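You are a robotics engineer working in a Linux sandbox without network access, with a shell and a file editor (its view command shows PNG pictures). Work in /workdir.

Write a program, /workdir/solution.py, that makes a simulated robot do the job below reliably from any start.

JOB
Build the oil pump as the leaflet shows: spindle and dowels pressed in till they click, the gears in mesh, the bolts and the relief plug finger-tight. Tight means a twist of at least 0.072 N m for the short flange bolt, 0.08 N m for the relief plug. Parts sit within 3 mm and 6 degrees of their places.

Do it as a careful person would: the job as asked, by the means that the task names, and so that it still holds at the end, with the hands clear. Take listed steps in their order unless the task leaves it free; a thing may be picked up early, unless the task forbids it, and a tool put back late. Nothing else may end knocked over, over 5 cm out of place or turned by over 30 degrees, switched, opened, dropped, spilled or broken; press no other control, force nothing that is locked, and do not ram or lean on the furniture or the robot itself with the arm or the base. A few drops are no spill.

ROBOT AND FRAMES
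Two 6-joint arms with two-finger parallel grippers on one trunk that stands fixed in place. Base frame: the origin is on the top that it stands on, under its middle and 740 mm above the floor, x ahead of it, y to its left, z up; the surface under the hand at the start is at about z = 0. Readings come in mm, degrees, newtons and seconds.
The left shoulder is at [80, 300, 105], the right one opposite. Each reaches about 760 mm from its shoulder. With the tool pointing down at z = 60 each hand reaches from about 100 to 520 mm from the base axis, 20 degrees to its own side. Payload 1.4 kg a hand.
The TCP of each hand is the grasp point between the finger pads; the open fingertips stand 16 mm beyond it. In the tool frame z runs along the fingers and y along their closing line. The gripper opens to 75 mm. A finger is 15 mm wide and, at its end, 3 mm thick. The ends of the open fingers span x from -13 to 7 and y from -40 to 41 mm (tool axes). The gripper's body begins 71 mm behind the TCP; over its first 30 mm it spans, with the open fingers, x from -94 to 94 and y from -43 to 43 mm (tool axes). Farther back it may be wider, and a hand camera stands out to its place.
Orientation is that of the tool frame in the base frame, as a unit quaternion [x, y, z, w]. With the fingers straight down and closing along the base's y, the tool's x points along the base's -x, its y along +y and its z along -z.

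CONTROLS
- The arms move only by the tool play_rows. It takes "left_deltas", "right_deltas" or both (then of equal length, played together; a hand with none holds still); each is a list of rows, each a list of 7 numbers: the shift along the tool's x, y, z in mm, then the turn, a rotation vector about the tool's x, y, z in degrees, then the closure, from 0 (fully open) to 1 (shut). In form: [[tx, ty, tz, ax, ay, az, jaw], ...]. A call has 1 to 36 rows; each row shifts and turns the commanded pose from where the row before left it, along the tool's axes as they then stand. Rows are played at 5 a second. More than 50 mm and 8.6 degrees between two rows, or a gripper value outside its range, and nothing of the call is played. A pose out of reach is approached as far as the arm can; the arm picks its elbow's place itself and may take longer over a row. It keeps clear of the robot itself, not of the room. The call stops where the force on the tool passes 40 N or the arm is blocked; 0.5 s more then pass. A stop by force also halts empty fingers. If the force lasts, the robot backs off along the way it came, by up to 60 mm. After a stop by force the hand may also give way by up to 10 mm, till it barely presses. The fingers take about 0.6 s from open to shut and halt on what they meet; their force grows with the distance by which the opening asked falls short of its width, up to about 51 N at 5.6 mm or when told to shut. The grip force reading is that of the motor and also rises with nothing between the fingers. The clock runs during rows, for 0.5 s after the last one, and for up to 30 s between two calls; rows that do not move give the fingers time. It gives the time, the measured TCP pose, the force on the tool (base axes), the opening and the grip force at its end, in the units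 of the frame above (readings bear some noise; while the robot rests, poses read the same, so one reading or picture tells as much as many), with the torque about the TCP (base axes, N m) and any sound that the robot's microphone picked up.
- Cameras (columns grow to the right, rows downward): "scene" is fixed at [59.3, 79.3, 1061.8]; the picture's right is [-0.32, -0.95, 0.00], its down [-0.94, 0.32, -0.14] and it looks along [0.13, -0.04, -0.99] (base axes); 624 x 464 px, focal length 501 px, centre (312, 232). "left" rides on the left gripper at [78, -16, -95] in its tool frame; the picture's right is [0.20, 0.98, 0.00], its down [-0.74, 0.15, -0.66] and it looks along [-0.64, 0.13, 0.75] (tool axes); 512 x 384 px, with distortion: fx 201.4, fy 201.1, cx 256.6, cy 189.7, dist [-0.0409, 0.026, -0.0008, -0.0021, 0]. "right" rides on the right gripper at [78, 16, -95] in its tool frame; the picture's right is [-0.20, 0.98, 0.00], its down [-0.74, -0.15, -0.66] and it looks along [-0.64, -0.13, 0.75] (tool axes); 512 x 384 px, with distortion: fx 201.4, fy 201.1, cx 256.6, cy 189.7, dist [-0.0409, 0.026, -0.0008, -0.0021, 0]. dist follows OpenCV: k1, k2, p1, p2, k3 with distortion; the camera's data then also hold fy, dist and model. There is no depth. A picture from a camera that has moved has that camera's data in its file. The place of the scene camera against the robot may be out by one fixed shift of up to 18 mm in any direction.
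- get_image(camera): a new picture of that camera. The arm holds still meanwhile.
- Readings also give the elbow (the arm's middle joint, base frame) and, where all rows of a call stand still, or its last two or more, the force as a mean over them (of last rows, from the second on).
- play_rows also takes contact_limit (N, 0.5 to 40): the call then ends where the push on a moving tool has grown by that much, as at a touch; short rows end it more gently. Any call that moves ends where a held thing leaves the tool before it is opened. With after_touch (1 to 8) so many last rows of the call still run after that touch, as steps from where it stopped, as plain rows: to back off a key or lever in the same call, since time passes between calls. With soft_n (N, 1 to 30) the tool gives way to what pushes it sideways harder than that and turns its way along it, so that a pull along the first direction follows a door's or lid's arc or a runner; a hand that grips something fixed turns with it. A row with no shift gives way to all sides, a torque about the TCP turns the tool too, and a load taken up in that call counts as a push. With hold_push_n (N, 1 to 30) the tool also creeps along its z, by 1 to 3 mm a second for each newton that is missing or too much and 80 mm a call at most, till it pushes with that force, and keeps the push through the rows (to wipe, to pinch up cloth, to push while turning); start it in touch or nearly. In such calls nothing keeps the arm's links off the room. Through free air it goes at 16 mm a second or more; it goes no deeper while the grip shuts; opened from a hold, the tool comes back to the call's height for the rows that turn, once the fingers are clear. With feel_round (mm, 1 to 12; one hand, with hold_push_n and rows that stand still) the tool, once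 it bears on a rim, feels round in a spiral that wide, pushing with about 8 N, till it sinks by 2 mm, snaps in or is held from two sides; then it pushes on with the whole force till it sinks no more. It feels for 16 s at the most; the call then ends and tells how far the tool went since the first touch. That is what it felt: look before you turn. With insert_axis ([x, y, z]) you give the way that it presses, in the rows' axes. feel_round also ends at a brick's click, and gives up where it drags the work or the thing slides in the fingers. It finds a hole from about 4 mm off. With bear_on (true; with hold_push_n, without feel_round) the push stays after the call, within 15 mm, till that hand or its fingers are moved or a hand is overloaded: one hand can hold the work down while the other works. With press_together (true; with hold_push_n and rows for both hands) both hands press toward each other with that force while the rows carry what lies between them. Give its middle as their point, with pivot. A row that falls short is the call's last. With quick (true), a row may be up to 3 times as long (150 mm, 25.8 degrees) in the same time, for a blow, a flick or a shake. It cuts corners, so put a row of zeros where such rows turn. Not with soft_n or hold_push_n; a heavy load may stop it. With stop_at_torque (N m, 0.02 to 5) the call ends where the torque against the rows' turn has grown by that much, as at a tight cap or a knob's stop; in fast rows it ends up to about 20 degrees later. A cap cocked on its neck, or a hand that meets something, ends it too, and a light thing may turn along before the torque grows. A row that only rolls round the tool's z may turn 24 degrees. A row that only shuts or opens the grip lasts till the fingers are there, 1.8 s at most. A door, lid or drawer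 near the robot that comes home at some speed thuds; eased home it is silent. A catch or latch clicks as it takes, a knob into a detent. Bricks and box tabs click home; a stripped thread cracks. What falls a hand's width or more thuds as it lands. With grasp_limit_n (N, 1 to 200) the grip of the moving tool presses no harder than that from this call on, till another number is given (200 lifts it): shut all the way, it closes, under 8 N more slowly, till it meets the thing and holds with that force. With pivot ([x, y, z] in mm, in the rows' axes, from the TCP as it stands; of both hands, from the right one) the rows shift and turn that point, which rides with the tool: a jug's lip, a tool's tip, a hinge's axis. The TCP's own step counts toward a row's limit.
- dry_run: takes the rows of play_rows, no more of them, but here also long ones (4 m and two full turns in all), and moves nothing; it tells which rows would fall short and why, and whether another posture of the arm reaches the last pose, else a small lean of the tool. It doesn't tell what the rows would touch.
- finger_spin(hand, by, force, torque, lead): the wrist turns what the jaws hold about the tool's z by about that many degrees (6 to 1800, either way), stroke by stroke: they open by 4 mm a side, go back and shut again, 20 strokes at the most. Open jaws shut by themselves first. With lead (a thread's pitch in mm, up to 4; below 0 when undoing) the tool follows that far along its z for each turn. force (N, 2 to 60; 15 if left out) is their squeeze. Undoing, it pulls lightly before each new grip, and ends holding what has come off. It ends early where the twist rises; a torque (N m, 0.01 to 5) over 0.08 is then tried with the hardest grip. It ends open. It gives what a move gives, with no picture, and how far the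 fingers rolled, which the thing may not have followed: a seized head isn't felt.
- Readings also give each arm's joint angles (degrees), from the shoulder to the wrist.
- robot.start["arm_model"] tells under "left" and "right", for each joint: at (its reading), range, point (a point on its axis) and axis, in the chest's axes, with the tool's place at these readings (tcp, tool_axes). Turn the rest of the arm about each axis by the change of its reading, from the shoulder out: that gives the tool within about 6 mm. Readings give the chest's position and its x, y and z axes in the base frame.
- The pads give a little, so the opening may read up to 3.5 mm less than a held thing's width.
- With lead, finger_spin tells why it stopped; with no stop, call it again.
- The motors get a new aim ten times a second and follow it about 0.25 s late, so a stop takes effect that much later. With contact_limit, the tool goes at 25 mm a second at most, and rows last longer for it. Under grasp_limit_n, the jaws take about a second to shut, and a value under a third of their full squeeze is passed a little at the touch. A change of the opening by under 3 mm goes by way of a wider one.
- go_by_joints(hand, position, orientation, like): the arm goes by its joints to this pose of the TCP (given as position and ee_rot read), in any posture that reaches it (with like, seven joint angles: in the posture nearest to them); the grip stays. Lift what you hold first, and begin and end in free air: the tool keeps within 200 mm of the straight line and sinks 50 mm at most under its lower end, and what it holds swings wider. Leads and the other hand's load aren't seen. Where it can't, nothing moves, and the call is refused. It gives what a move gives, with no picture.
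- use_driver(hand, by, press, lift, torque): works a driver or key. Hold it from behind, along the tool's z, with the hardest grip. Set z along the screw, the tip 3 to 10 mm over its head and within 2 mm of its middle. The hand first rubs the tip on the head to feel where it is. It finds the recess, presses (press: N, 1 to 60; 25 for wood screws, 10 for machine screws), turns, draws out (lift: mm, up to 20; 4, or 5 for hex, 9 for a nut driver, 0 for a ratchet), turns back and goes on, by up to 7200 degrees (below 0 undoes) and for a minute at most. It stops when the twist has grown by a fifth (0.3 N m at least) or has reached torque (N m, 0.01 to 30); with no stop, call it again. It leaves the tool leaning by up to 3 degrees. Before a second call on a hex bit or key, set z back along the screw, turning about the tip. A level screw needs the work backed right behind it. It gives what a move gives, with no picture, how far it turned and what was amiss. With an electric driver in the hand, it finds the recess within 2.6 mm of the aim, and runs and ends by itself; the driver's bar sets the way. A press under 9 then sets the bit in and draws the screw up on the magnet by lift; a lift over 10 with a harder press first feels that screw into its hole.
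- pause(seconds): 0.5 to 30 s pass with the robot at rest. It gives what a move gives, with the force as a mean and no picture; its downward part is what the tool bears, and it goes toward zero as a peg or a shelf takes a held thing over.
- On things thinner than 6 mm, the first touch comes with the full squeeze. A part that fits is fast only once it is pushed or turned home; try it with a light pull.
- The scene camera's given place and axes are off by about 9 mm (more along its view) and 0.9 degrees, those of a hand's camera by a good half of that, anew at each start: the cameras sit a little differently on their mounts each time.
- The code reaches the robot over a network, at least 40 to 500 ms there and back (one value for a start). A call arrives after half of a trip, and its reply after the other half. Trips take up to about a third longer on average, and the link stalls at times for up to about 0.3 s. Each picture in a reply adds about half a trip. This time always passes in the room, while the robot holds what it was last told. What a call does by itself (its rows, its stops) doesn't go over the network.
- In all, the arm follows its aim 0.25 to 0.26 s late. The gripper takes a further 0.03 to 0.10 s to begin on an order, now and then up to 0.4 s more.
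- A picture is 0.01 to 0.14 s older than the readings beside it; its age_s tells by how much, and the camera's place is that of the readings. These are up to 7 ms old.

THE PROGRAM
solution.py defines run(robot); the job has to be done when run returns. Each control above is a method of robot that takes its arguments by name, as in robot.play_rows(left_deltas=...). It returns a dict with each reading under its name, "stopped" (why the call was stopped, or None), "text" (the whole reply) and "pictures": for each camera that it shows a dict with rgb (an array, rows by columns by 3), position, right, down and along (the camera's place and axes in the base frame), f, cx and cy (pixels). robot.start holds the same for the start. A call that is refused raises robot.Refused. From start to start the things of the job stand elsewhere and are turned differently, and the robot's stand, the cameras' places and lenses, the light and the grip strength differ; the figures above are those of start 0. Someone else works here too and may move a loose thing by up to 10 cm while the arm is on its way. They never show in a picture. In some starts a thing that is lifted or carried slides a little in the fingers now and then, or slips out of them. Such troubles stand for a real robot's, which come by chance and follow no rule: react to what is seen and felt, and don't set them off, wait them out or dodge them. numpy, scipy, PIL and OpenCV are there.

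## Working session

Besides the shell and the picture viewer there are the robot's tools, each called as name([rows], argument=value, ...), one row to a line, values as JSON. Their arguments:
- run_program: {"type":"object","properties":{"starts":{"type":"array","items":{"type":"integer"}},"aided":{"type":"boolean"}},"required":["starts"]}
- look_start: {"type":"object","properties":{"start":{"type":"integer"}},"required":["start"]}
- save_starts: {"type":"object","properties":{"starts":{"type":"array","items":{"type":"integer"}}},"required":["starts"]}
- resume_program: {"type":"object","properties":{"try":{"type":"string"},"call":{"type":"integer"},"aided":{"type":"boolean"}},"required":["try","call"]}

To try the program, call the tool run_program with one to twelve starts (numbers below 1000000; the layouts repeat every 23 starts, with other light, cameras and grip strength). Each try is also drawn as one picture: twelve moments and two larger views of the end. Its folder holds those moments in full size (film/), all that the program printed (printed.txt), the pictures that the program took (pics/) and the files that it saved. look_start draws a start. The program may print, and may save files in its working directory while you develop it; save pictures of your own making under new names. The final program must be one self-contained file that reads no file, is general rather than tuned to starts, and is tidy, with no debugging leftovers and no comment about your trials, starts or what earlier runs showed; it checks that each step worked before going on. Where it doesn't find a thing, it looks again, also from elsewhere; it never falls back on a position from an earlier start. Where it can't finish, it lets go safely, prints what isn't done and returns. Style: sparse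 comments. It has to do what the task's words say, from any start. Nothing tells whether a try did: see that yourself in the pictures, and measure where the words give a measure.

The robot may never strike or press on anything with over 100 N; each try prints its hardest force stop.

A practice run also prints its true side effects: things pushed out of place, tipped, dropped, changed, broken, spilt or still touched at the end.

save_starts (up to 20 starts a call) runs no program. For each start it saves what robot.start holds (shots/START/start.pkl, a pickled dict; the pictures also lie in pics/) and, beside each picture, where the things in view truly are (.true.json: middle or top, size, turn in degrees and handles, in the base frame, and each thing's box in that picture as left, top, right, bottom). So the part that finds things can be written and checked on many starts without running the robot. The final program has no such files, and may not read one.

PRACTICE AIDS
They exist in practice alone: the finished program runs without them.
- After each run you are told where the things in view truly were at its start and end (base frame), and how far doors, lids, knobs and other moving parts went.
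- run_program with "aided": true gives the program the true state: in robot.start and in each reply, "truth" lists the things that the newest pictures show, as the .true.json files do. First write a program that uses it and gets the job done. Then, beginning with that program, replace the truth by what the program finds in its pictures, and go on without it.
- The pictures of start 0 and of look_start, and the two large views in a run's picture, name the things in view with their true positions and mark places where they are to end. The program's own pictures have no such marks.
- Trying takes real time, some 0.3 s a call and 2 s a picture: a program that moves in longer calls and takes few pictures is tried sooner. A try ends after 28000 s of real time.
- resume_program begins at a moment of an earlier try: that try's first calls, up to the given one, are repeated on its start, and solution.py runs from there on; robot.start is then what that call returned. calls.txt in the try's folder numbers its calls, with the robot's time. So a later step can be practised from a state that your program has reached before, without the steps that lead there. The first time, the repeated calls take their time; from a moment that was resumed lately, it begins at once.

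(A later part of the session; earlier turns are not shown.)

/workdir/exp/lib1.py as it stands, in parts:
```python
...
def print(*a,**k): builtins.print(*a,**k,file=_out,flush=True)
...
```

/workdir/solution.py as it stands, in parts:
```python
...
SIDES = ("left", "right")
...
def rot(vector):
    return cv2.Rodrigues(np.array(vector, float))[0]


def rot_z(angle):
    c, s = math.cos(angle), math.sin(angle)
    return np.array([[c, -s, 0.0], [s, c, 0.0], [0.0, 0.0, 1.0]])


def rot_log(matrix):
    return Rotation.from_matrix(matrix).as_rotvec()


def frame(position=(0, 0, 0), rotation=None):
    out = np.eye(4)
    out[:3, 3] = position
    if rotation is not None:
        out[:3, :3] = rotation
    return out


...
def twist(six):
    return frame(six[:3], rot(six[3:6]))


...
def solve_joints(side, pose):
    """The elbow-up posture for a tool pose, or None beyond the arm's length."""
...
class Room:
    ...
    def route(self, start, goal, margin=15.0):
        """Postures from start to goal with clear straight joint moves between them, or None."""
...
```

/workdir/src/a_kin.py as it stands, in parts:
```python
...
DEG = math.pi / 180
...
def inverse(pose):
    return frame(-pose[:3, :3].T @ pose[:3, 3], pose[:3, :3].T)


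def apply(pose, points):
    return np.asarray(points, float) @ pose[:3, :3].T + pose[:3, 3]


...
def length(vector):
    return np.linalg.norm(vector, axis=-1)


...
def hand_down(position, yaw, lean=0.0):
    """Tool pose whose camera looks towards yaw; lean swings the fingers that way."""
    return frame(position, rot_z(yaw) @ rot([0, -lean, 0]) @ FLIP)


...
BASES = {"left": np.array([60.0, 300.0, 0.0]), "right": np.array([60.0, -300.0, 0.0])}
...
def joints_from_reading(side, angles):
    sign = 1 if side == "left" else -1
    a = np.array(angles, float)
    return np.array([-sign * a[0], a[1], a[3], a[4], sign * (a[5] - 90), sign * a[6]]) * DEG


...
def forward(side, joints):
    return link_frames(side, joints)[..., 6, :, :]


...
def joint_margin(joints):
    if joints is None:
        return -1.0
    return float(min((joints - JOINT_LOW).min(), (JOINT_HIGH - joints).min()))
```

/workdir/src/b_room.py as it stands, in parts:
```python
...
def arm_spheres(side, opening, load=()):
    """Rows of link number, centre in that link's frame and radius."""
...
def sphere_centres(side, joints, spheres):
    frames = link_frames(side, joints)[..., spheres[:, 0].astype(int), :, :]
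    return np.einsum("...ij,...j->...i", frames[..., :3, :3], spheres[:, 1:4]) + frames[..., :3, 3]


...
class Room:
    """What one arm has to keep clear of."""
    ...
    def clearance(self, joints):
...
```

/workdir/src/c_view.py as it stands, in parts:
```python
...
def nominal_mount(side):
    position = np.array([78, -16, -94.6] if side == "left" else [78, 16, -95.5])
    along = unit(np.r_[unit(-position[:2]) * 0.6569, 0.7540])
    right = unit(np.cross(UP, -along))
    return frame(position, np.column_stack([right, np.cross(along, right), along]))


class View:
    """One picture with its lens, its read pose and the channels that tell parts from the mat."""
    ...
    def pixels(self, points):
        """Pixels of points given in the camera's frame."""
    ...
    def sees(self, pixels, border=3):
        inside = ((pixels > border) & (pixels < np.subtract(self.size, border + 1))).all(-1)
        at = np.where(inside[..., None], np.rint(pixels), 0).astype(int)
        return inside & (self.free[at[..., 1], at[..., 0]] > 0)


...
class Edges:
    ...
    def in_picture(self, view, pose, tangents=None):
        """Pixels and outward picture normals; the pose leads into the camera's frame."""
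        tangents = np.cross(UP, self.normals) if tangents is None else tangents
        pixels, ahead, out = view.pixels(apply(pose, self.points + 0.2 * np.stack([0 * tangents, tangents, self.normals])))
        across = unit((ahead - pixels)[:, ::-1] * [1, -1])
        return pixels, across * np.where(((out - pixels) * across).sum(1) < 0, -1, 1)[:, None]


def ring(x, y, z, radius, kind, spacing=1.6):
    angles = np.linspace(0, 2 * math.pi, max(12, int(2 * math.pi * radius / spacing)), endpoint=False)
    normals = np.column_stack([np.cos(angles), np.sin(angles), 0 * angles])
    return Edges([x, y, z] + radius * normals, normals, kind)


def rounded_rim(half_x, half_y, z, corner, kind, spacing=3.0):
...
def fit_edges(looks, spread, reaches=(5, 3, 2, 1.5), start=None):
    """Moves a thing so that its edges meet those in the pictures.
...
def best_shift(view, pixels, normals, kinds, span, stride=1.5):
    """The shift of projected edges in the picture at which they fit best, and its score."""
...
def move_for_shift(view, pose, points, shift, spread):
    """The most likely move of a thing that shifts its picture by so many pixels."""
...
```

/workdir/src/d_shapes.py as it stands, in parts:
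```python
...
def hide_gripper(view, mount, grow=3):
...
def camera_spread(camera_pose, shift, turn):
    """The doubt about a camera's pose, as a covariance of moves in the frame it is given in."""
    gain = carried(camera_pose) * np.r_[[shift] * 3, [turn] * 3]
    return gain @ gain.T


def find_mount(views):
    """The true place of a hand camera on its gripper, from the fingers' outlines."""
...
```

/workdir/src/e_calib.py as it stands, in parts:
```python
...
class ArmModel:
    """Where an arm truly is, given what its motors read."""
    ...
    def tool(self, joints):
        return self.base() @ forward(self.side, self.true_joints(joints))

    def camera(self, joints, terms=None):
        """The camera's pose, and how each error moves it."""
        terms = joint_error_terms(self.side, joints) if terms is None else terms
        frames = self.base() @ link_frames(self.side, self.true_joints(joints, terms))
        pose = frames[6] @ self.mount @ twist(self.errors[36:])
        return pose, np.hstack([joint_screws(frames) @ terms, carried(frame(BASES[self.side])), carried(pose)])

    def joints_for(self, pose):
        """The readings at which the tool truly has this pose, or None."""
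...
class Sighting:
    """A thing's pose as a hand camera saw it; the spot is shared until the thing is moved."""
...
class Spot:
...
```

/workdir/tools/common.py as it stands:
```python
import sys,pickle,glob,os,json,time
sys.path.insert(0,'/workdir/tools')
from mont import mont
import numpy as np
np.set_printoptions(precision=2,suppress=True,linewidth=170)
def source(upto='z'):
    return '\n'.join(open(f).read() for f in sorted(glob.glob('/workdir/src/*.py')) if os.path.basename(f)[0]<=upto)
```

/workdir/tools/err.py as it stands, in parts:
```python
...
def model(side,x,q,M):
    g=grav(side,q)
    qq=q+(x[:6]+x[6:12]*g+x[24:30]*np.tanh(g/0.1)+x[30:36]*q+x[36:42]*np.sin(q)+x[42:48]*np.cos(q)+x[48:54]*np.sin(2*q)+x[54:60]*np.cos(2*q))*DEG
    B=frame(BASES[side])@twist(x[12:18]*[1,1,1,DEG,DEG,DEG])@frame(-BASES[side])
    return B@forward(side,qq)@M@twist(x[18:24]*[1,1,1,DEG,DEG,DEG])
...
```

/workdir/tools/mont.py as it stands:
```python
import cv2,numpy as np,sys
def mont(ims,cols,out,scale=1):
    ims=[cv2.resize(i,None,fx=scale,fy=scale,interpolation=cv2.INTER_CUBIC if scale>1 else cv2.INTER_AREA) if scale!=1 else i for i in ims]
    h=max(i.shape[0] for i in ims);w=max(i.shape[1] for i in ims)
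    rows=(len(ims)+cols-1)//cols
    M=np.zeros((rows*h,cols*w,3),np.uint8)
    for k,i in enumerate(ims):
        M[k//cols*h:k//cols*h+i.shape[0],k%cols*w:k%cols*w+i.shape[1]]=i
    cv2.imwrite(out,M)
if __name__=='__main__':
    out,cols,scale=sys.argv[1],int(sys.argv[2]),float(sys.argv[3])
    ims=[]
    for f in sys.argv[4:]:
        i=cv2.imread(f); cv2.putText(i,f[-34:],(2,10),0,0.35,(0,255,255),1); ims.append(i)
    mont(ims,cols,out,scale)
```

```bash
cd /workdir && cat > tools/surv.py <<'E'
from common import *
exec(source('e'))
side='left';rng=np.random.default_rng(0)
st,log=pickle.load(open('runs/009_start0/log.pkl','rb'))
v=View('left',log[0]['pictures']['left'],75);hide_gripper(v,nominal_mount('left'),12)
gx,gy=np.meshgrid(np.arange(10,610,20),np.arange(-160,700,20));P=np.c_[gx.ravel(),gy.ravel(),0*gx.ravel()+10]
r=length(P[:,:2]-[60,300]);k=(r<545)&(r>75)&(length(P[:,:2])>70);P=P[k]
w=np.where(P[:,1]<-20,0.25,1.0)*np.where(P[:,1]>630,0.3,1)
sp=arm_spheres(side,75)
q0=joints_from_reading('right',st['right_joint angles']);o=arm_spheres('right',75)
room=Room(side,sp,(sphere_centres('right',q0,o),o[:,4]),floor=140)
Q=rng.uniform([-100,-50,35,-84,-60,-114],[100,40,130,84,60,114],(120000,6))*DEG
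T=forward(side,Q)@nominal_mount(side);k=(T[:,2,2]<-0.72)&(T[:,2,3]<380);Q=Q[k]
C=sphere_centres(side,Q,sp);k=((length(C[...,:2]-[60,300])+sp[:,4]-np.clip(C[...,2]-100,0,200)*0.4).max(1)<365)&((C[...,0]-sp[:,4]).min(1)>-130);Q=Q[k]
Q=Q[np.concatenate([room.clearance(q)>12 for q in np.array_split(Q,20)])]
room.floor=0;Q=Q[np.concatenate([room.clearance(q)>35 for q in np.array_split(Q,20)])][:5000];print(len(Q))
S=[]
for q in Q:
    T=forward(side,q)@nominal_mount(side);c=apply(inverse(T),P);px=v.pixels(c);ok=v.sees(px,15)&(c[:,2]>50)
    d=P-T[:3,3];L=length(d);u=d/L[:,None]
    cs=sphere_centres(side,q,sp)[:13]-T[:3,3];t=u@cs.T
    ok&=~(((cs**2).sum(1)-t**2<(sp[:13,4]+5)**2)&(t>0)&(t<L[:,None])).any(1)
    S.append(ok*201/np.sqrt(np.maximum(c[:,2],1)*L)*np.sqrt(-u[:,2]))
S=np.array(S)
def score(a,b): return ((np.minimum(a,0.62)**.5+0.7*np.minimum(b,0.5)**.5)*w).sum(-1)/w.sum()
for N in (5,6,7):
    best=None
    for rep in range(5):
        sel=list(rng.choice(len(Q),N))
        for it in range(4*N):
            sel.pop(0);s=np.sort(S[sel],0)[::-1];a=np.maximum(S,s[0]);b=np.maximum(np.minimum(S,s[0]),s[1]);sc=score(a,b);sel.append(int(sc.argmax()))
        if best is None or sc.max()>best[0]: best=sc.max(),sel
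    sel=sorted(best[1],key=lambda i:Q[i,0]);s=np.sort(S[sel],0)[::-1];print(N,best[0],np.percentile(s[0][w==1],[0.3,2,10,50]),np.percentile(s[1][w==1],[2,10,50]))
    for i in sel: print(np.rint(Q[i]/DEG).astype(int).tolist(),(forward(side,Q[i])@nominal_mount(side))[:3,2:].T.ravel())
    print(P[(s[0]<0.3)&(w==1)][:,:2].tolist())
E
python tools/surv.py
```

```text
565
5 1.166349018350337 [0.34 0.43 0.46 0.55] [0.   0.39 0.46]
[-20, -26, 128, 83, 43, -77] [  0.2    0.01  -0.98 208.88 387.8  302.87]
[-13, -9, 95, 83, -5, 73] [  0.35   0.51  -0.78 250.86 123.71 307.17]
[26, -19, 121, 79, -48, 78] [  0.04  -0.11  -0.99 278.18 256.27 330.54]
[40, -23, 117, 68, -39, 107] [  0.01  -0.02  -1.   324.31 348.84 349.74]
[51, -41, 105, 84, -6, 102] [ -0.28   0.48  -0.83 248.76 338.79 371.72]
[[10, 240]]
6 1.2089649494998054 [0.41 0.44 0.47 0.61] [0.28 0.4  0.51]
[-24, -8, 113, 63, -34, 84] [  0.17   0.05  -0.98 232.    66.98 300.57]
[-20, -26, 128, 83, 43, -77] [  0.2    0.01  -0.98 208.88 387.8  302.87]
[-13, -9, 95, 83, -5, 73] [  0.35   0.51  -0.78 250.86 123.71 307.17]
[26, -19, 121, 79, -48, 78] [  0.04  -0.11  -0.99 278.18 256.27 330.54]
[68, -30, 117, 81, -39, 106] [ -0.03  -0.11  -0.99 253.91 427.62 357.22]
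[94, -43, 127, 78, -20, 111] [ -0.27  -0.07  -0.96 173.52 474.82 301.63]
[]
7 1.2366953048974 [0.43 0.47 0.54 0.65] [0.17 0.42 0.52]
[-24, -8, 113, 63, -34, 84] [  0.17   0.05  -0.98 232.    66.98 300.57]
[-13, -9, 95, 83, -5, 73] [  0.35   0.51  -0.78 250.86 123.71 307.17]
[21, -3, 98, 79, 21, -112] [  0.1   -0.32  -0.94 289.09 534.05 313.78]
[21, 10, 100, 76, -44, 94] [ -0.24  -0.17  -0.96 422.56 295.21 292.68]
[26, -19, 121, 79, -48, 78] [  0.04  -0.11  -0.99 278.18 256.27 330.54]
[47, -6, 89, 67, -13, 97] [ -0.14   0.48  -0.86 372.8  438.13 370.51]
[94, -43, 127, 78, -20, 111] [ -0.27  -0.07  -0.96 173.52 474.82 301.63]
[]
```

```bash
cd /workdir && cat > src/f_arm.py <<'E'


# -------------------------------------------------------------------- arms

def between(a, b, step, turn=8.0):
    """Poses on the straight way from a to b, without a."""
    shift, swing = b[:3, 3] - a[:3, 3], rot_log(b[:3, :3] @ a[:3, :3].T)
    count = max(1, math.ceil(length(shift) / step), math.ceil(length(swing) / (turn * DEG)))
    return [frame(a[:3, 3] + s * shift, rot(s * swing) @ a[:3, :3]) for s in np.arange(1, count + 1) / count]


class Arm:
    """Moves one arm and keeps track of the pose that it was last told to take."""

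    def __init__(self, rig, side):
        self.rig, self.side, self.model = rig, side, ArmModel(side)
        self.command, self.jaw = self.read_pose(), 0.0

    def reading(self, name):
        return np.asarray(self.rig.last[f"{self.side}_{name}"], float)

    def width(self):
        return float(self.reading("gripper_width"))

    def read_pose(self):
        return frame(self.reading("position"), Rotation.from_quat(self.reading("ee_rot")).as_matrix())

    def joints(self):
        joints = solve_joints(self.side, self.read_pose())
        return joints_from_reading(self.side, self.reading("joint angles")) if joints is None else joints

    def pose(self):
        return self.model.tool(self.joints())

    def play(self, commands, still=0, **options):
        rows = []
        for command in list(commands) + [None] * still:
            command = self.command if command is None else command
            step, self.command = inverse(self.command) @ command, command
            rows.append([float(value) for value in (*step[:3, 3], *rot_log(step[:3, :3]) / DEG, self.jaw)])
        for k in range(0, len(rows), 36):
            reply = self.rig.call("play_rows", **{f"{self.side}_deltas": rows[k:k + 36]}, **options)
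            if reply["stopped"]:
                self.command = self.read_pose()
                return False
        return True

    def follow(self, postures, still=0, step=45.0, **options):
        commands = []
        for a, b in zip([solve_joints(self.side, self.command)] + list(postures), postures):
            for count in itertools.count(1):
                poses = forward(self.side, np.linspace(a, b, count + 1))
                cosines = (np.einsum("kij,kij->k", poses[1:, :3, :3], poses[:-1, :3, :3]) - 1) / 2
                if length(np.diff(poses[:, :3, 3], axis=0)).max() < step and cosines.min() > math.cos(8.4 * DEG):
                    break
            commands += list(poses[1:])
        return self.play(commands, still, **options)

    def set_jaw(self, opening, rows=1, **options):
        self.jaw = float(np.clip(1 - opening / 75, 0, 1))
        self.play([], rows, **options)

    def look(self):
        picture = self.rig.robot.get_image(camera=self.side)["pictures"][self.side]
        return View(self.side, picture, self.width())
E
cat > exp/lib2.py <<'E'
import pickle,time,builtins,os
np.set_printoptions(precision=2,suppress=True,linewidth=170)
_out=open('out.txt','w')
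def print(*a,**k): builtins.print(*a,**k,file=_out,flush=True)
LOG=[]
SURVEY=np.array([[21,-3,98,79,21,-112],[-20,-26,128,83,43,-77],[-13,-9,95,83,-5,73],[-24,-8,113,63,-34,84],[26,-19,121,79,-48,78],[21,10,100,76,-44,94],[47,-6,89,67,-13,97],[94,-43,127,78,-20,111]])*DEG
MIRROR={'left':np.ones(6),'right':np.array([-1,1,1,1,-1,-1.])}
def body_edges():
    e=rounded_rim(54,29,35,9,SOLID)
    for a in(-1,1):
        for b in(-1,1): e+=ring(a*39,b*20,35,4.15,DARK)
        e+=ring(a*44.5,0,35,5.15,DARK)
        r=ring(a*16,0,35,19.65,ANY,2.5);e+=r[a*r.normals[:,0]>-0.7]
    return e+ring(78,0,50,8.5,DARK)
def cover_edges():
    e=rounded_rim(54,29,10,9.4,SOLID)
    for a in(-1,1):
        for b in(-1,1): e+=ring(a*39,b*20,15,4.55,DARK)
        e+=ring(a*44.5,0,10.2,5.2,DARK)
    return e+ring(-16,0,15.1,6.2,BRASS)+ring(16,0,16,9.9,DARK)
def holder(hx,hy,z,holes):
    e=rounded_rim(hx,hy,z,5.5,BRIGHT)
    for x,y,r in holes: e+=ring(x,y,z,r,DARK)
    return e
BIG={'oil pump body':(body_edges(),-19.5),'pump cover':(cover_edges(),0),
'short bolt holder':(holder(72,42,22,[(-46,23,4.35),(0,23,4.35),(-46,-23,4.35),(0,-23,4.35),(48,0,8.45)]),0),
'pump parts holder':(holder(70,46,14,[(-46,23,6.35),(46,23,6.35),(46,-25,8.4),(-46,-25,5.35),(0,-25,5.35)]),0)}
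def tpose(t): return frame([*t['centre'][:2],0],rot_z(t['yaw']*DEG))@frame([BIG.get(t['name'],(0,0))[1],0,0])
class Rig:
    def __init__(s,robot):
        s.robot=robot;s.last=robot.start;s.arms={k:Arm(s,k) for k in SIDES};s.n=0;s.quiet=False
    def call(s,name,**kw):
        s.last=getattr(s.robot,name)(**kw);s.n+=1
        extra=[l for l in s.last['text'].split('\n') if not l.startswith(('left_','right_','time','chest'))]
        if extra or s.last['stopped']: print('   ##',s.n,name,s.last['time_s'],s.last['stopped'],extra)
        return s.last
    def room(s,side,floor=62,load=()):
        o=SIDES[side=='left'];sp=arm_spheres(o,75)
        return Room(side,arm_spheres(side,s.arms[side].width(),load),(sphere_centres(o,s.arms[o].joints(),sp),sp[:,4]),s.leaf,floor=floor)
    def go(s,side,q,floor=62,load=()):
        a=s.arms[side]
        if np.ndim(q)==2: q=a.model.joints_for(q)
        p=s.room(side,floor,load).route(solve_joints(side,a.command),q)
        a.follow(p[1:],2)
    def pic(s,side,tag=None):
        a=s.arms[side];r=s.robot.get_image(camera=side);s.n+=1
        d=dict(s.last);d.update(r);d.update(tag=tag,side=side);LOG.append(d)
        v=View(side,r['pictures'][side],a.width());v.truth=r.get('truth');v.rgb=r['pictures'][side]['rgb']
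        if hasattr(s,'spots'): hide_gripper(v,a.model.mount);v.pose=a.model.camera(v.joints)[0];d['pose']=v.pose;d['tool']=a.model.tool(v.joints)
        return v
    def sight(s,v,sp=(8,3*DEG),span=30,names=None):
        for name,spot in s.spots.items():
            if names and name not in names: continue
            e=BIG[name][0];P=inverse(v.pose)@spot.pose;px,n=e.in_picture(v,P)
            if v.sees(px).mean()<0.5 or length(P[:3,3])>480: continue
            S=camera_spread(inverse(P),*sp);sh,sc=best_shift(v,px,n,e.kinds,span,2)
            m,inf,f=fit_edges([(v,P,e,None)],S,(7,5,4,3,2,1.5),move_for_shift(v,P,e.points,sh,S))
            if f>(0.9 if 'holder' in name else 0.7): s.sightings.append(Sighting(v,spot,P@twist(m),inf))
    def adjust(s,rounds=(6,4,4)):
        mf=adjust({k:a.model for k,a in s.arms.items()},s.sightings,rounds);print('misfits',len(mf),np.percentile(mf,[50,90,100]),mf[-4:])
    def survey(s):
        s.truth=s.robot.start['truth'];lf=[t for t in s.truth if t['name']=='leaflet'][0]
        s.leaf=tpose(lf)@frame([0,-96.5,0]);views=[]
        for side,a in s.arms.items():
            vs=[]
            for q in SURVEY: s.go(side,q*MIRROR[side],90);vs.append(s.pic(side,'survey'))
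            a.model.mount,f=find_mount(vs);print('mount',f);views+=vs
        s.spots={t['name']:Spot(tpose(t)) for t in s.truth if t['name'] in BIG};s.sightings=[]
        for v in views:
            M=s.arms[v.camera].model.mount;hide_gripper(v,M);v.pose=forward(v.camera,v.joints)@M;s.sight(v)
        s.adjust((1000,100,20,6,4,4))
        for v in views:
            for t in v.truth or []:
                if not any(u['name']==t['name'] and length(np.subtract(u['centre'],t['centre']))<4 for u in s.truth): s.truth.append(t)
    def gauge(s):
        A=np.array([tpose(t)[:2,3] for t in s.truth if t['name'] in s.spots]);B=np.array([s.spots[t['name']].pose[:2,3] for t in s.truth if t['name'] in s.spots])
        a,b=A-A.mean(0),B-B.mean(0);th=math.atan2((a[:,0]*b[:,1]-a[:,1]*b[:,0]).sum(),(a*b).sum())
        return frame([*B.mean(0),0],rot_z(th))@frame([*-A.mean(0),0])
    def where(s,name,k=0): return s.gauge()@tpose([t for t in s.truth if t['name']==name][k])
    def save(s,name):
        pickle.dump(dict(arms={k:(a.model.errors,a.model.mount,a.command,a.jaw) for k,a in s.arms.items()},truth=s.truth,leaf=s.leaf,n=s.n,extra=getattr(s,'extra',{}),
          spots={k:v.pose for k,v in s.spots.items()},sightings=[{**x.__dict__,'spot':k} for x in s.sightings for k,v in s.spots.items() if v is x.spot]),open(f'state_{name}.pkl','wb'));print('SAVED',name,'call',s.n,'time',s.last['time_s'])
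    def load(s,path):
        d=pickle.load(open(path,'rb'));s.truth=d['truth'];s.leaf=d['leaf'];s.n=d['n'];s.extra=d['extra'];s.spots={k:Spot(v) for k,v in d['spots'].items()};s.sightings=[]
        for k,a in s.arms.items(): a.model.errors,a.model.mount,a.command,a.jaw=d['arms'][k]
        for x in d['sightings']:
            o=Sighting.__new__(Sighting);o.__dict__.update(x);o.spot=s.spots[x['spot']];s.sightings.append(o)
def run(robot):
    R=Rig(robot);t0=time.time()
    try: main(R)
    except Exception:
        import traceback;print(traceback.format_exc());builtins.print(traceback.format_exc()[-600:])
    finally:
        pickle.dump((robot.start,LOG),open('log.pkl','wb'));print('real',time.time()-t0)
E
cat > exp/e4.py <<'E'
def main(R):
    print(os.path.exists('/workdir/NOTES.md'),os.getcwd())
    R.survey();print(R.gauge())
    for side,a in R.arms.items():
        T=forward(side,np.array([60,-10,95,80,0,0])*DEG*MIRROR[side])
        t=R.last['time_s']
        R.call('go_by_joints',hand=side,position=T[:3,3].tolist(),orientation=Rotation.from_matrix(T[:3,:3]).as_quat().tolist())
        a.command=T;print(R.last['time_s']-t,a.read_pose()[:3,3]-T[:3,3],(a.joints()-solve_joints(side,T))/DEG)
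        a.play([],3);print(a.read_pose()[:3,3]-T[:3,3],(a.joints()-solve_joints(side,T))/DEG)
    R.save('survey')
E
mk(){ cat src/[a-f]_*.py exp/lib2.py exp/$1.py > solution.py; }; mk e4
echo 'cat /workdir/src/[a-f]_*.py /workdir/exp/lib2.py $(for f in "$@"; do echo /workdir/exp/$f.py; done) > /workdir/solution.py' > tools/mk; chmod +x tools/mk
```

```text
(no output)
```

run_program(starts=[0], aided=true)

```text
start 0: the program ran to its end; ended at 55 s after 36 calls; force stops 0; side effects: none; picture: runs/010_start0/film.png
truly, at the start (base frame, mm): oil pump body middle [286.0, 61.0, 25.0], turned 56.0 degrees; idler gear middle [399.0, 70.0, 10.0], turned -169.0 degrees; drive gear middle [109.0, 110.0, 28.0], turned -106.0 degrees; pump cover middle [393.0, -125.0, 8.0], turned -35.0 degrees; relief plunger middle [294.0, 165.0, 9.0], turned 41.0 degrees; idler spindle middle [360.0, 287.0, 20.0], turned -42.0 degrees; dowel middle [413.0, 274.0, 12.0], turned -38.0 degrees; short flange bolt middle [425.0, -298.0, 18.0], turned 163.0 degrees; short flange bolt middle [101.0, -105.0, 18.0], turned -94.0 degrees; short flange bolt middle [166.0, -62.0, 18.0], turned -35.0 degrees; short flange bolt middle [416.0, -41.0, 18.0], turned -70.0 degrees; relief plug middle [283.0, -67.0, 18.0], turned 83.0 degrees; pump parts holder middle [270.0, 280.0, 7.0], turned -90.0 degrees; short bolt holder middle [265.0, -190.0, 11.0], turned -90.0 degrees; leaflet middle [581.0, 59.0, 133.0], turned -87.0 degrees; red bench bin middle [690.0, 530.0, 38.0], turned -88.0 degrees
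truly, at the end (base frame, mm): oil pump body middle [286.0, 61.0, 25.0], turned 56.0 degrees; idler gear middle [399.0, 70.0, 10.0], turned -169.0 degrees; drive gear middle [109.0, 110.0, 28.0], turned -106.0 degrees; pump cover middle [393.0, -125.0, 8.0], turned -35.0 degrees; relief plunger middle [294.0, 165.0, 9.0], turned 41.0 degrees; idler spindle middle [360.0, 287.0, 20.0], turned -42.0 degrees; dowel middle [207.0, 381.0, 12.0], turned -27.0 degrees; dowel middle [413.0, 274.0, 12.0], turned -38.0 degrees; short flange bolt middle [425.0, -298.0, 18.0], turned 163.0 degrees; short flange bolt middle [101.0, -105.0, 18.0], turned -94.0 degrees; short flange bolt middle [166.0, -62.0, 18.0], turned -35.0 degrees; short flange bolt middle [416.0, -41.0, 18.0], turned -70.0 degrees; relief plug middle [283.0, -67.0, 18.0], turned 83.0 degrees; pump parts holder middle [270.0, 280.0, 7.0], turned -90.0 degrees; short bolt holder middle [265.0, -190.0, 11.0], turned -90.0 degrees
```

```bash
cd /workdir && cat runs/010_start0/out.txt; tail -5 runs/010_start0/calls.txt | cut -c1-200; ls runs/010_start0 runs/010_start0/pics; python tools/mont.py v/a.png 3 1 $(ls runs/010_start0/pics/*left.png | tail -8) $(ls runs/010_start0/pics/*right.png | tail -4 | head -1)
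```

```text
True /workdir/runs/010_start0
   ## 1 play_rows 3.4 None ["left joints allow a turn about the tool's z of: [0.0, -240.0]"]
   ## 3 play_rows 5.5 None ["left joints allow a turn about the tool's z of: [40.0, -220.0]"]
   ## 5 play_rows 11.1 None ["left joints allow a turn about the tool's z of: [210.0, -40.0]"]
   ## 7 play_rows 13.2 None ["left joints allow a turn about the tool's z of: [220.0, -30.0]"]
   ## 9 play_rows 15.7 None ["left joints allow a turn about the tool's z of: [220.0, -30.0]"]
   ## 11 play_rows 17.6 None ["left joints allow a turn about the tool's z of: [220.0, -20.0]"]
   ## 13 play_rows 20.6 None ["left joints allow a turn about the tool's z of: [230.0, -20.0]"]
   ## 15 play_rows 23.5 None ["left joints allow a turn about the tool's z of: [260.0, 0.0]"]
mount 0.9769736842105263
   ## 17 play_rows 27.5 None ["right joints allow a turn about the tool's z of: [240.0, 0.0]"]
   ## 19 play_rows 29.6 None ["right joints allow a turn about the tool's z of: [220.0, -40.0]"]
   ## 21 play_rows 35.2 None ["right joints allow a turn about the tool's z of: [40.0, -210.0]"]
   ## 23 play_rows 37.4 None ["right joints allow a turn about the tool's z of: [30.0, -220.0]"]
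   ## 25 play_rows 39.9 None ["right joints allow a turn about the tool's z of: [30.0, -220.0]"]
   ## 27 play_rows 41.8 None ["right joints allow a turn about the tool's z of: [20.0, -220.0]"]
   ## 29 play_rows 44.8 None ["right joints allow a turn about the tool's z of: [20.0, -230.0]"]
   ## 31 play_rows 47.7 None ["right joints allow a turn about the tool's z of: [0.0, -260.0]"]
mount 0.9649122807017544
misfits 18 [0.82 1.82 2.81] [0.83 0.73 0.68 0.14]
[[ 1.    0.01  0.    7.94]
 [-0.01  1.    0.    2.34]
 [ 0.    0.    1.    0.  ]
 [ 0.    0.    0.    1.  ]]
2.8999999999999986 [-3.84 -1.41 -0.41] [ 0.47 -0.4   0.39  0.32 -0.07 -1.23]
   ## 34 play_rows 51.8 None ["left joints allow a turn about the tool's z of: [120.0, -120.0]"]
[-1.24 -2.51 -0.31] [-0.   -0.3   0.29  0.35 -0.16 -0.39]
1.6000000000000014 [-0.34  0.01 -0.31] [ 0.01 -0.    0.07 -0.01 -0.16 -0.15]
   ## 36 play_rows 54.7 None ["right joints allow a turn about the tool's z of: [120.0, -120.0]"]
[ 0.16  0.31 -0.31] [ 0.08  0.05  0.03  0.04 -0.07 -0.23]
SAVED survey call 36 time 54.7
real 71.35019278526306
32 47.9 s get_image
33 50.6 s go_by_joints
34 51.8 s play_rows
35 53.4 s go_by_joints
36 54.7 s play_rows
runs/010_start0:
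calls.txt
film
film.png
log.pkl
out.txt
pics
printed.txt
solution.py
state_survey.pkl

runs/010_start0/pics:
000_left.json
000_left.png
000_right.json
000_right.png
000_scene.json
000_scene.png
002_left.json
002_left.png
005_left.json
005_left.png
008_left.json
008_left.png
010_left.json
010_left.png
012_left.json
012_left.png
015_left.json
015_left.png
017_left.json
017_left.png
020_left.json
020_left.png
022_right.json
022_right.png
025_right.json
025_right.png
028_right.json
028_right.png
030_right.json
030_right.png
032_right.json
032_right.png
035_right.json
035_right.png
037_right.json
037_right.png
040_right.json
040_right.png
```

View /workdir/v/a.png

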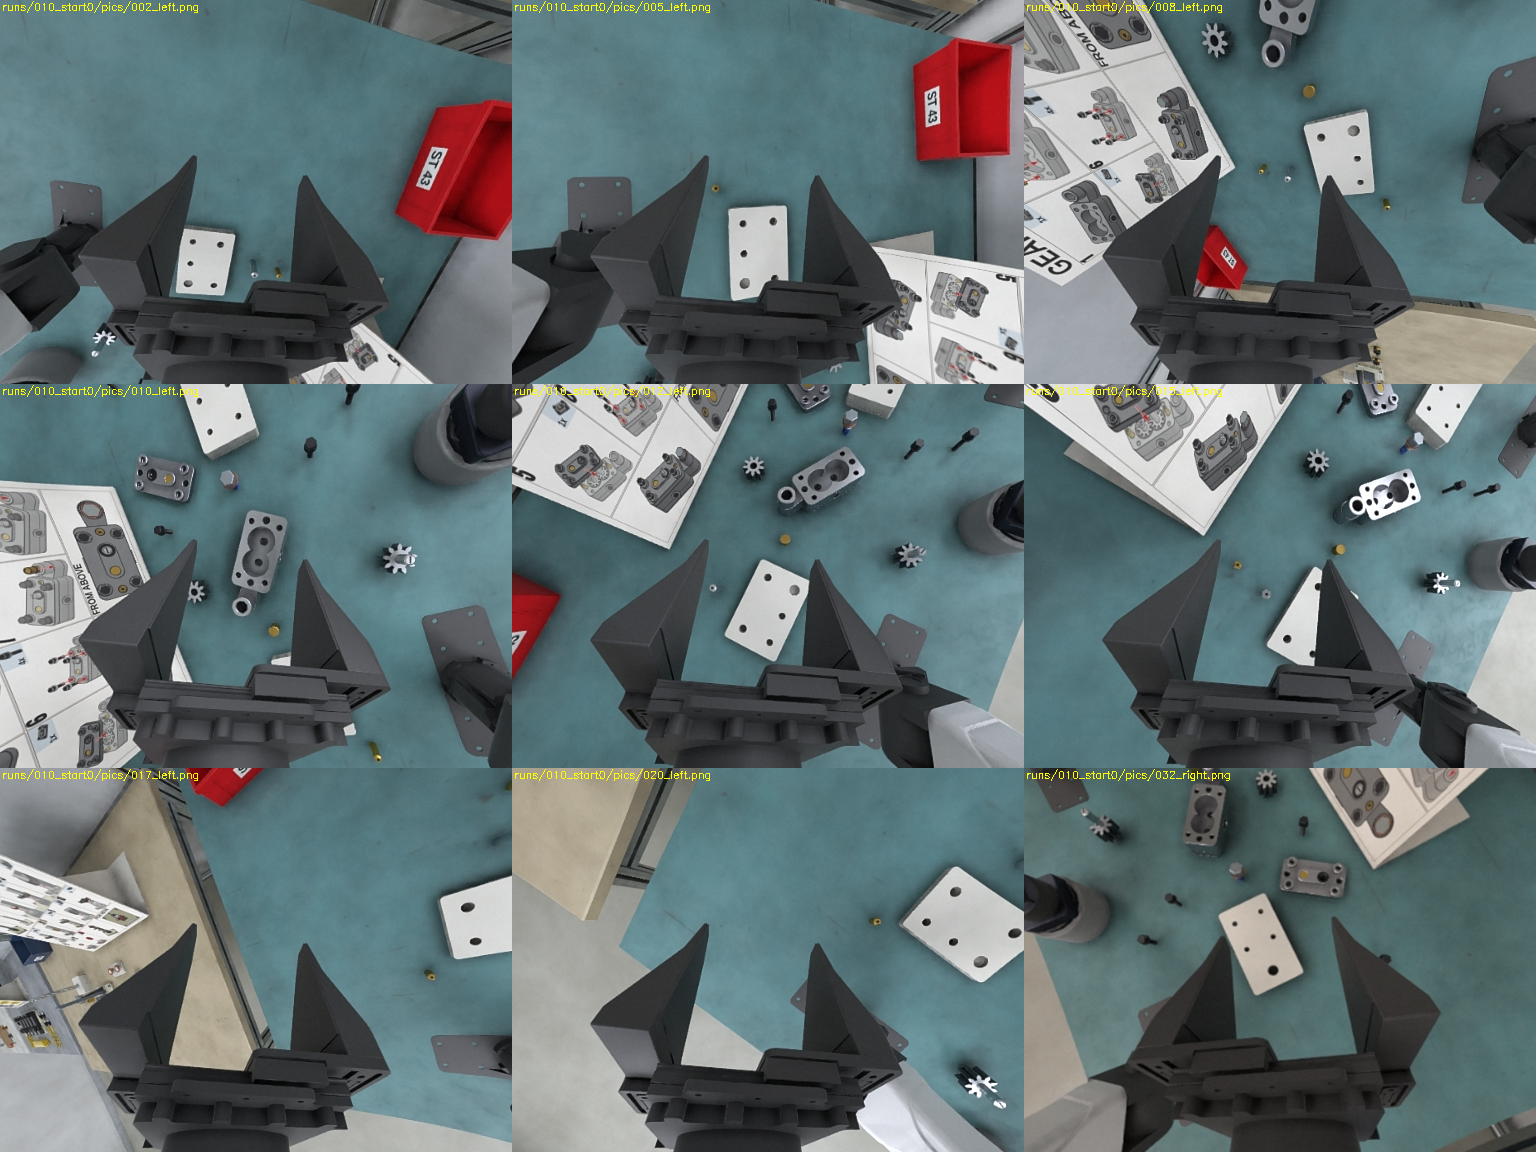

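```bash
cd /workdir && sed -i "s/startswith(('left_','right_','time','chest'))/startswith(('left_','right_','time','chest','left joints','right joints'))/" exp/lib2.py && cat > exp/e5.py <<'E'
def radial(side,p): return math.atan2(p[1]-BASES[side][1],p[0]-60)
def main(R):
    R.load('/workdir/runs/010_start0/state_survey.pkl')
    a=R.arms['left'];B=R.spots['oil pump body'].pose;rng=np.random.default_rng(0)
    T=hand_down(B[:3,3]+[0,0,90],radial('left',B[:3,3]));R.go('left',T);q0=solve_joints('left',a.command)
    prof={'none':[], 'a':[.6,-.5,.4,-.3,.2,-.1],'b':[.5,-.45,.4,-.35,.3,-.27,.24,-.21,.18,-.15],'c':[.4,.4,-.3,-.3,.22,.22,-.16,-.16,.1,.1],'d':[1,-.8,.64,-.5,.4,-.32,.25,-.2]}
    for name,p in prof.items():
        E=[]
        for k in range(8):
            q=q0+rng.normal(size=6)*0.7*DEG
            a.play([forward('left',q+x*DEG*np.array([1,1,-1,1,1,1])) for x in [0]+p+[0]],1)
            E.append(np.r_[(a.joints()-q)/DEG,a.read_pose()[:3,3]-a.command[:3,3],a.reading('wrist_force')])
        print(name,np.mean(E,0),'\n    ',np.std(E,0))
    for side,names in(('left',[('relief plunger',0),('idler gear',0),('idler spindle',0),('dowel',0),('dowel',1),('drive gear',0)]),('right',[('short flange bolt',0),('relief plug',0),('short flange bolt',2)])):
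        a=R.arms[side]
        for name,k in names:
            p=R.where(name,k)[:3,3];h=[t for t in R.truth if t['name']==name][0]['size'][2]
            for dy,z,fw in((-50,h+25,45),(50,h+25,20),(0,h+5,0)):
                yaw=radial(side,p)+dy*DEG;T=hand_down(p+[fw*math.cos(yaw),fw*math.sin(yaw),max(z,70)],yaw)
                if joint_margin(a.model.joints_for(T))<0.02: print('skip',name,dy);continue
                R.go(side,T,40)
                if z<70 and dy==0: T[2,3]=z;R.go(side,T,0)
                R.pic(side,name)
            T[2,3]=85;R.go(side,T,0)
        R.go(side,np.array([60,-10,95,80,0,0])*DEG*MIRROR[side])
E
tools/mk e5
```

```text
(no output)
```

resume_program(try="010_start0", call=36, aided=true)

```text
start 0: the program ran to its end; ended at 278 s after 113 calls; force stops 1, the hardest at 40 N; side effects: none; picture: runs/011_start0/film.png
truly, at the start (base frame, mm): oil pump body middle [286.0, 61.0, 25.0], turned 56.0 degrees; idler gear middle [399.0, 70.0, 10.0], turned -169.0 degrees; drive gear middle [109.0, 110.0, 28.0], turned -106.0 degrees; pump cover middle [393.0, -125.0, 8.0], turned -35.0 degrees; relief plunger middle [294.0, 165.0, 9.0], turned 41.0 degrees; idler spindle middle [360.0, 287.0, 20.0], turned -42.0 degrees; dowel middle [413.0, 274.0, 12.0], turned -38.0 degrees; short flange bolt middle [425.0, -298.0, 18.0], turned 163.0 degrees; short flange bolt middle [101.0, -105.0, 18.0], turned -94.0 degrees; short flange bolt middle [166.0, -62.0, 18.0], turned -35.0 degrees; short flange bolt middle [416.0, -41.0, 18.0], turned -70.0 degrees; relief plug middle [283.0, -67.0, 18.0], turned 83.0 degrees; pump parts holder middle [270.0, 280.0, 7.0], turned -90.0 degrees; short bolt holder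 middle [265.0, -190.0, 11.0], turned -90.0 degrees; leaflet middle [581.0, 59.0, 133.0], turned -87.0 degrees; red bench bin middle [690.0, 530.0, 38.0], turned -88.0 degrees
truly, at the end (base frame, mm): oil pump body middle [286.0, 61.0, 25.0], turned 56.0 degrees; idler gear middle [399.0, 70.0, 10.0], turned -169.0 degrees; drive gear middle [109.0, 110.0, 28.0], turned -106.0 degrees; pump cover middle [393.0, -125.0, 8.0], turned -35.0 degrees; relief plunger middle [294.0, 165.0, 9.0], turned 41.0 degrees; idler spindle middle [360.0, 287.0, 20.0], turned -42.0 degrees; dowel middle [207.0, 381.0, 12.0], turned -27.0 degrees; dowel middle [413.0, 274.0, 12.0], turned -38.0 degrees; short flange bolt middle [425.0, -298.0, 18.0], turned 163.0 degrees; short flange bolt middle [101.0, -105.0, 18.0], turned -94.0 degrees; short flange bolt middle [166.0, -62.0, 18.0], turned -35.0 degrees; short flange bolt middle [416.0, -41.0, 18.0], turned -70.0 degrees; relief plug middle [283.0, -67.0, 18.0], turned 83.0 degrees; pump parts holder middle [270.0, 280.0, 7.0], turned -90.0 degrees; short bolt holder middle [265.0, -190.0, 11.0], turned -90.0 degrees
```

```bash
cd /workdir && cat runs/011_start0/out.txt; cat > tools/show.py <<'E'
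from common import *
import cv2
# show.py run cols scale [x0 y0 x1 y1] [slice]
a=sys.argv;st,log=pickle.load(open(f'/workdir/runs/{a[1]}/log.pkl','rb'));k=float(a[3])
x0,y0,x1,y1=map(int,a[4:8]) if len(a)>7 else (0,0,2000,2000)
if len(a) in(5,9): log=eval('log['+a[-1]+']')
ims=[]
for d in log:
    im=cv2.resize(list(d['pictures'].values())[0]['rgb'][y0:y1,x0:x1,::-1],None,fx=k,fy=k,interpolation=cv2.INTER_CUBIC)
    cv2.putText(im,f"{d['tag']} {d['time_s']}",(2,12),0,.45,(0,255,255));ims.append(im)
mont(ims,int(a[2]),'/workdir/v/a.png')
E
python tools/show.py 011_start0 6 1.4 160 80 350 300
```

```text
none [-0.09 -0.1   0.39 -0.17  0.04 -0.06 -0.94  0.47 -0.94 -0.36  0.09 -0.11] 
     [0.09 0.23 0.27 0.25 0.13 0.13 0.92 0.64 1.3  0.61 0.52 0.46]
a [ 0.07 -0.03  0.29 -0.2  -0.02 -0.09 -0.    0.59 -1.03  0.02  0.1  -0.16] 
     [0.06 0.07 0.11 0.12 0.09 0.08 0.29 0.21 0.42 0.7  0.58 0.49]
b [ 0.13  0.05  0.08 -0.02 -0.07 -0.17  0.27  0.66 -0.57 -0.21 -0.13  0.14] 
     [0.06 0.16 0.25 0.17 0.08 0.13 0.42 0.3  0.45 0.41 1.01 0.68]
c [ 0.09 -0.07  0.17 -0.09  0.07 -0.07  0.34  0.78 -0.26  0.2  -0.19  0.04] 
     [0.08 0.11 0.17 0.12 0.11 0.12 0.42 0.43 0.42 0.74 0.42 0.49]
d [ 0.   -0.06  0.27 -0.21 -0.04 -0.13 -0.19  0.22 -0.84 -0.58  0.46 -0.3 ] 
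     [0.07 0.09 0.17 0.08 0.05 0.09 0.26 0.64 0.34 0.53 0.49 0.5 ]
skip idler gear -50
   ## 91 play_rows 183.4 None ['left hand out of reach, approached as far as the arm can: row 2 (row 2: joint 4 at its end (1 is at the shoulder); short by 6.0 mm and 0.0 degrees)']
   ## 113 play_rows 217.3 stopped in row 3 (left hand): the force on the tool passed its limit at 40 N (the readings are from after the stop); the commanded pose is now the measured one ['stops so far: 1, the hardest at 40 N', 'stopped in row 3 (left hand): the force on the tool passed its limit at 40 N (the readings are from after the stop); the commanded pose is now the measured one']
   ## 115 play_rows 219.0 None ['stops so far: 1, the hardest at 40 N']
   ## 116 play_rows 223.7 None ['stops so far: 1, the hardest at 40 N']
   ## 118 play_rows 227.4 None ['stops so far: 1, the hardest at 40 N']
   ## 120 play_rows 229.9 None ['stops so far: 1, the hardest at 40 N']
   ## 121 play_rows 231.2 None ['stops so far: 1, the hardest at 40 N']
   ## 123 play_rows 232.7 None ['stops so far: 1, the hardest at 40 N']
   ## 124 play_rows 237.0 None ['stops so far: 1, the hardest at 40 N']
   ## 125 play_rows 240.1 None ['stops so far: 1, the hardest at 40 N']
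   ## 127 play_rows 244.1 None ['stops so far: 1, the hardest at 40 N']
   ## 129 play_rows 246.8 None ['stops so far: 1, the hardest at 40 N']
   ## 130 play_rows 248.1 None ['stops so far: 1, the hardest at 40 N']
   ## 132 play_rows 249.6 None ['stops so far: 1, the hardest at 40 N']
   ## 133 play_rows 251.9 None ['stops so far: 1, the hardest at 40 N']
   ## 135 play_rows 255.9 None ['stops so far: 1, the hardest at 40 N']
   ## 137 play_rows 258.7 None ['stops so far: 1, the hardest at 40 N']
   ## 138 play_rows 260.0 None ['stops so far: 1, the hardest at 40 N']
   ## 140 play_rows 261.5 None ['stops so far: 1, the hardest at 40 N']
   ## 141 play_rows 263.4 None ['stops so far: 1, the hardest at 40 N']
   ## 143 play_rows 267.6 None ['stops so far: 1, the hardest at 40 N']
   ## 145 play_rows 270.4 None ['stops so far: 1, the hardest at 40 N']
   ## 146 play_rows 271.7 None ['stops so far: 1, the hardest at 40 N']
   ## 148 play_rows 273.2 None ['stops so far: 1, the hardest at 40 N']
   ## 149 play_rows 277.4 None ['stops so far: 1, the hardest at 40 N']
real 175.68949580192566
```

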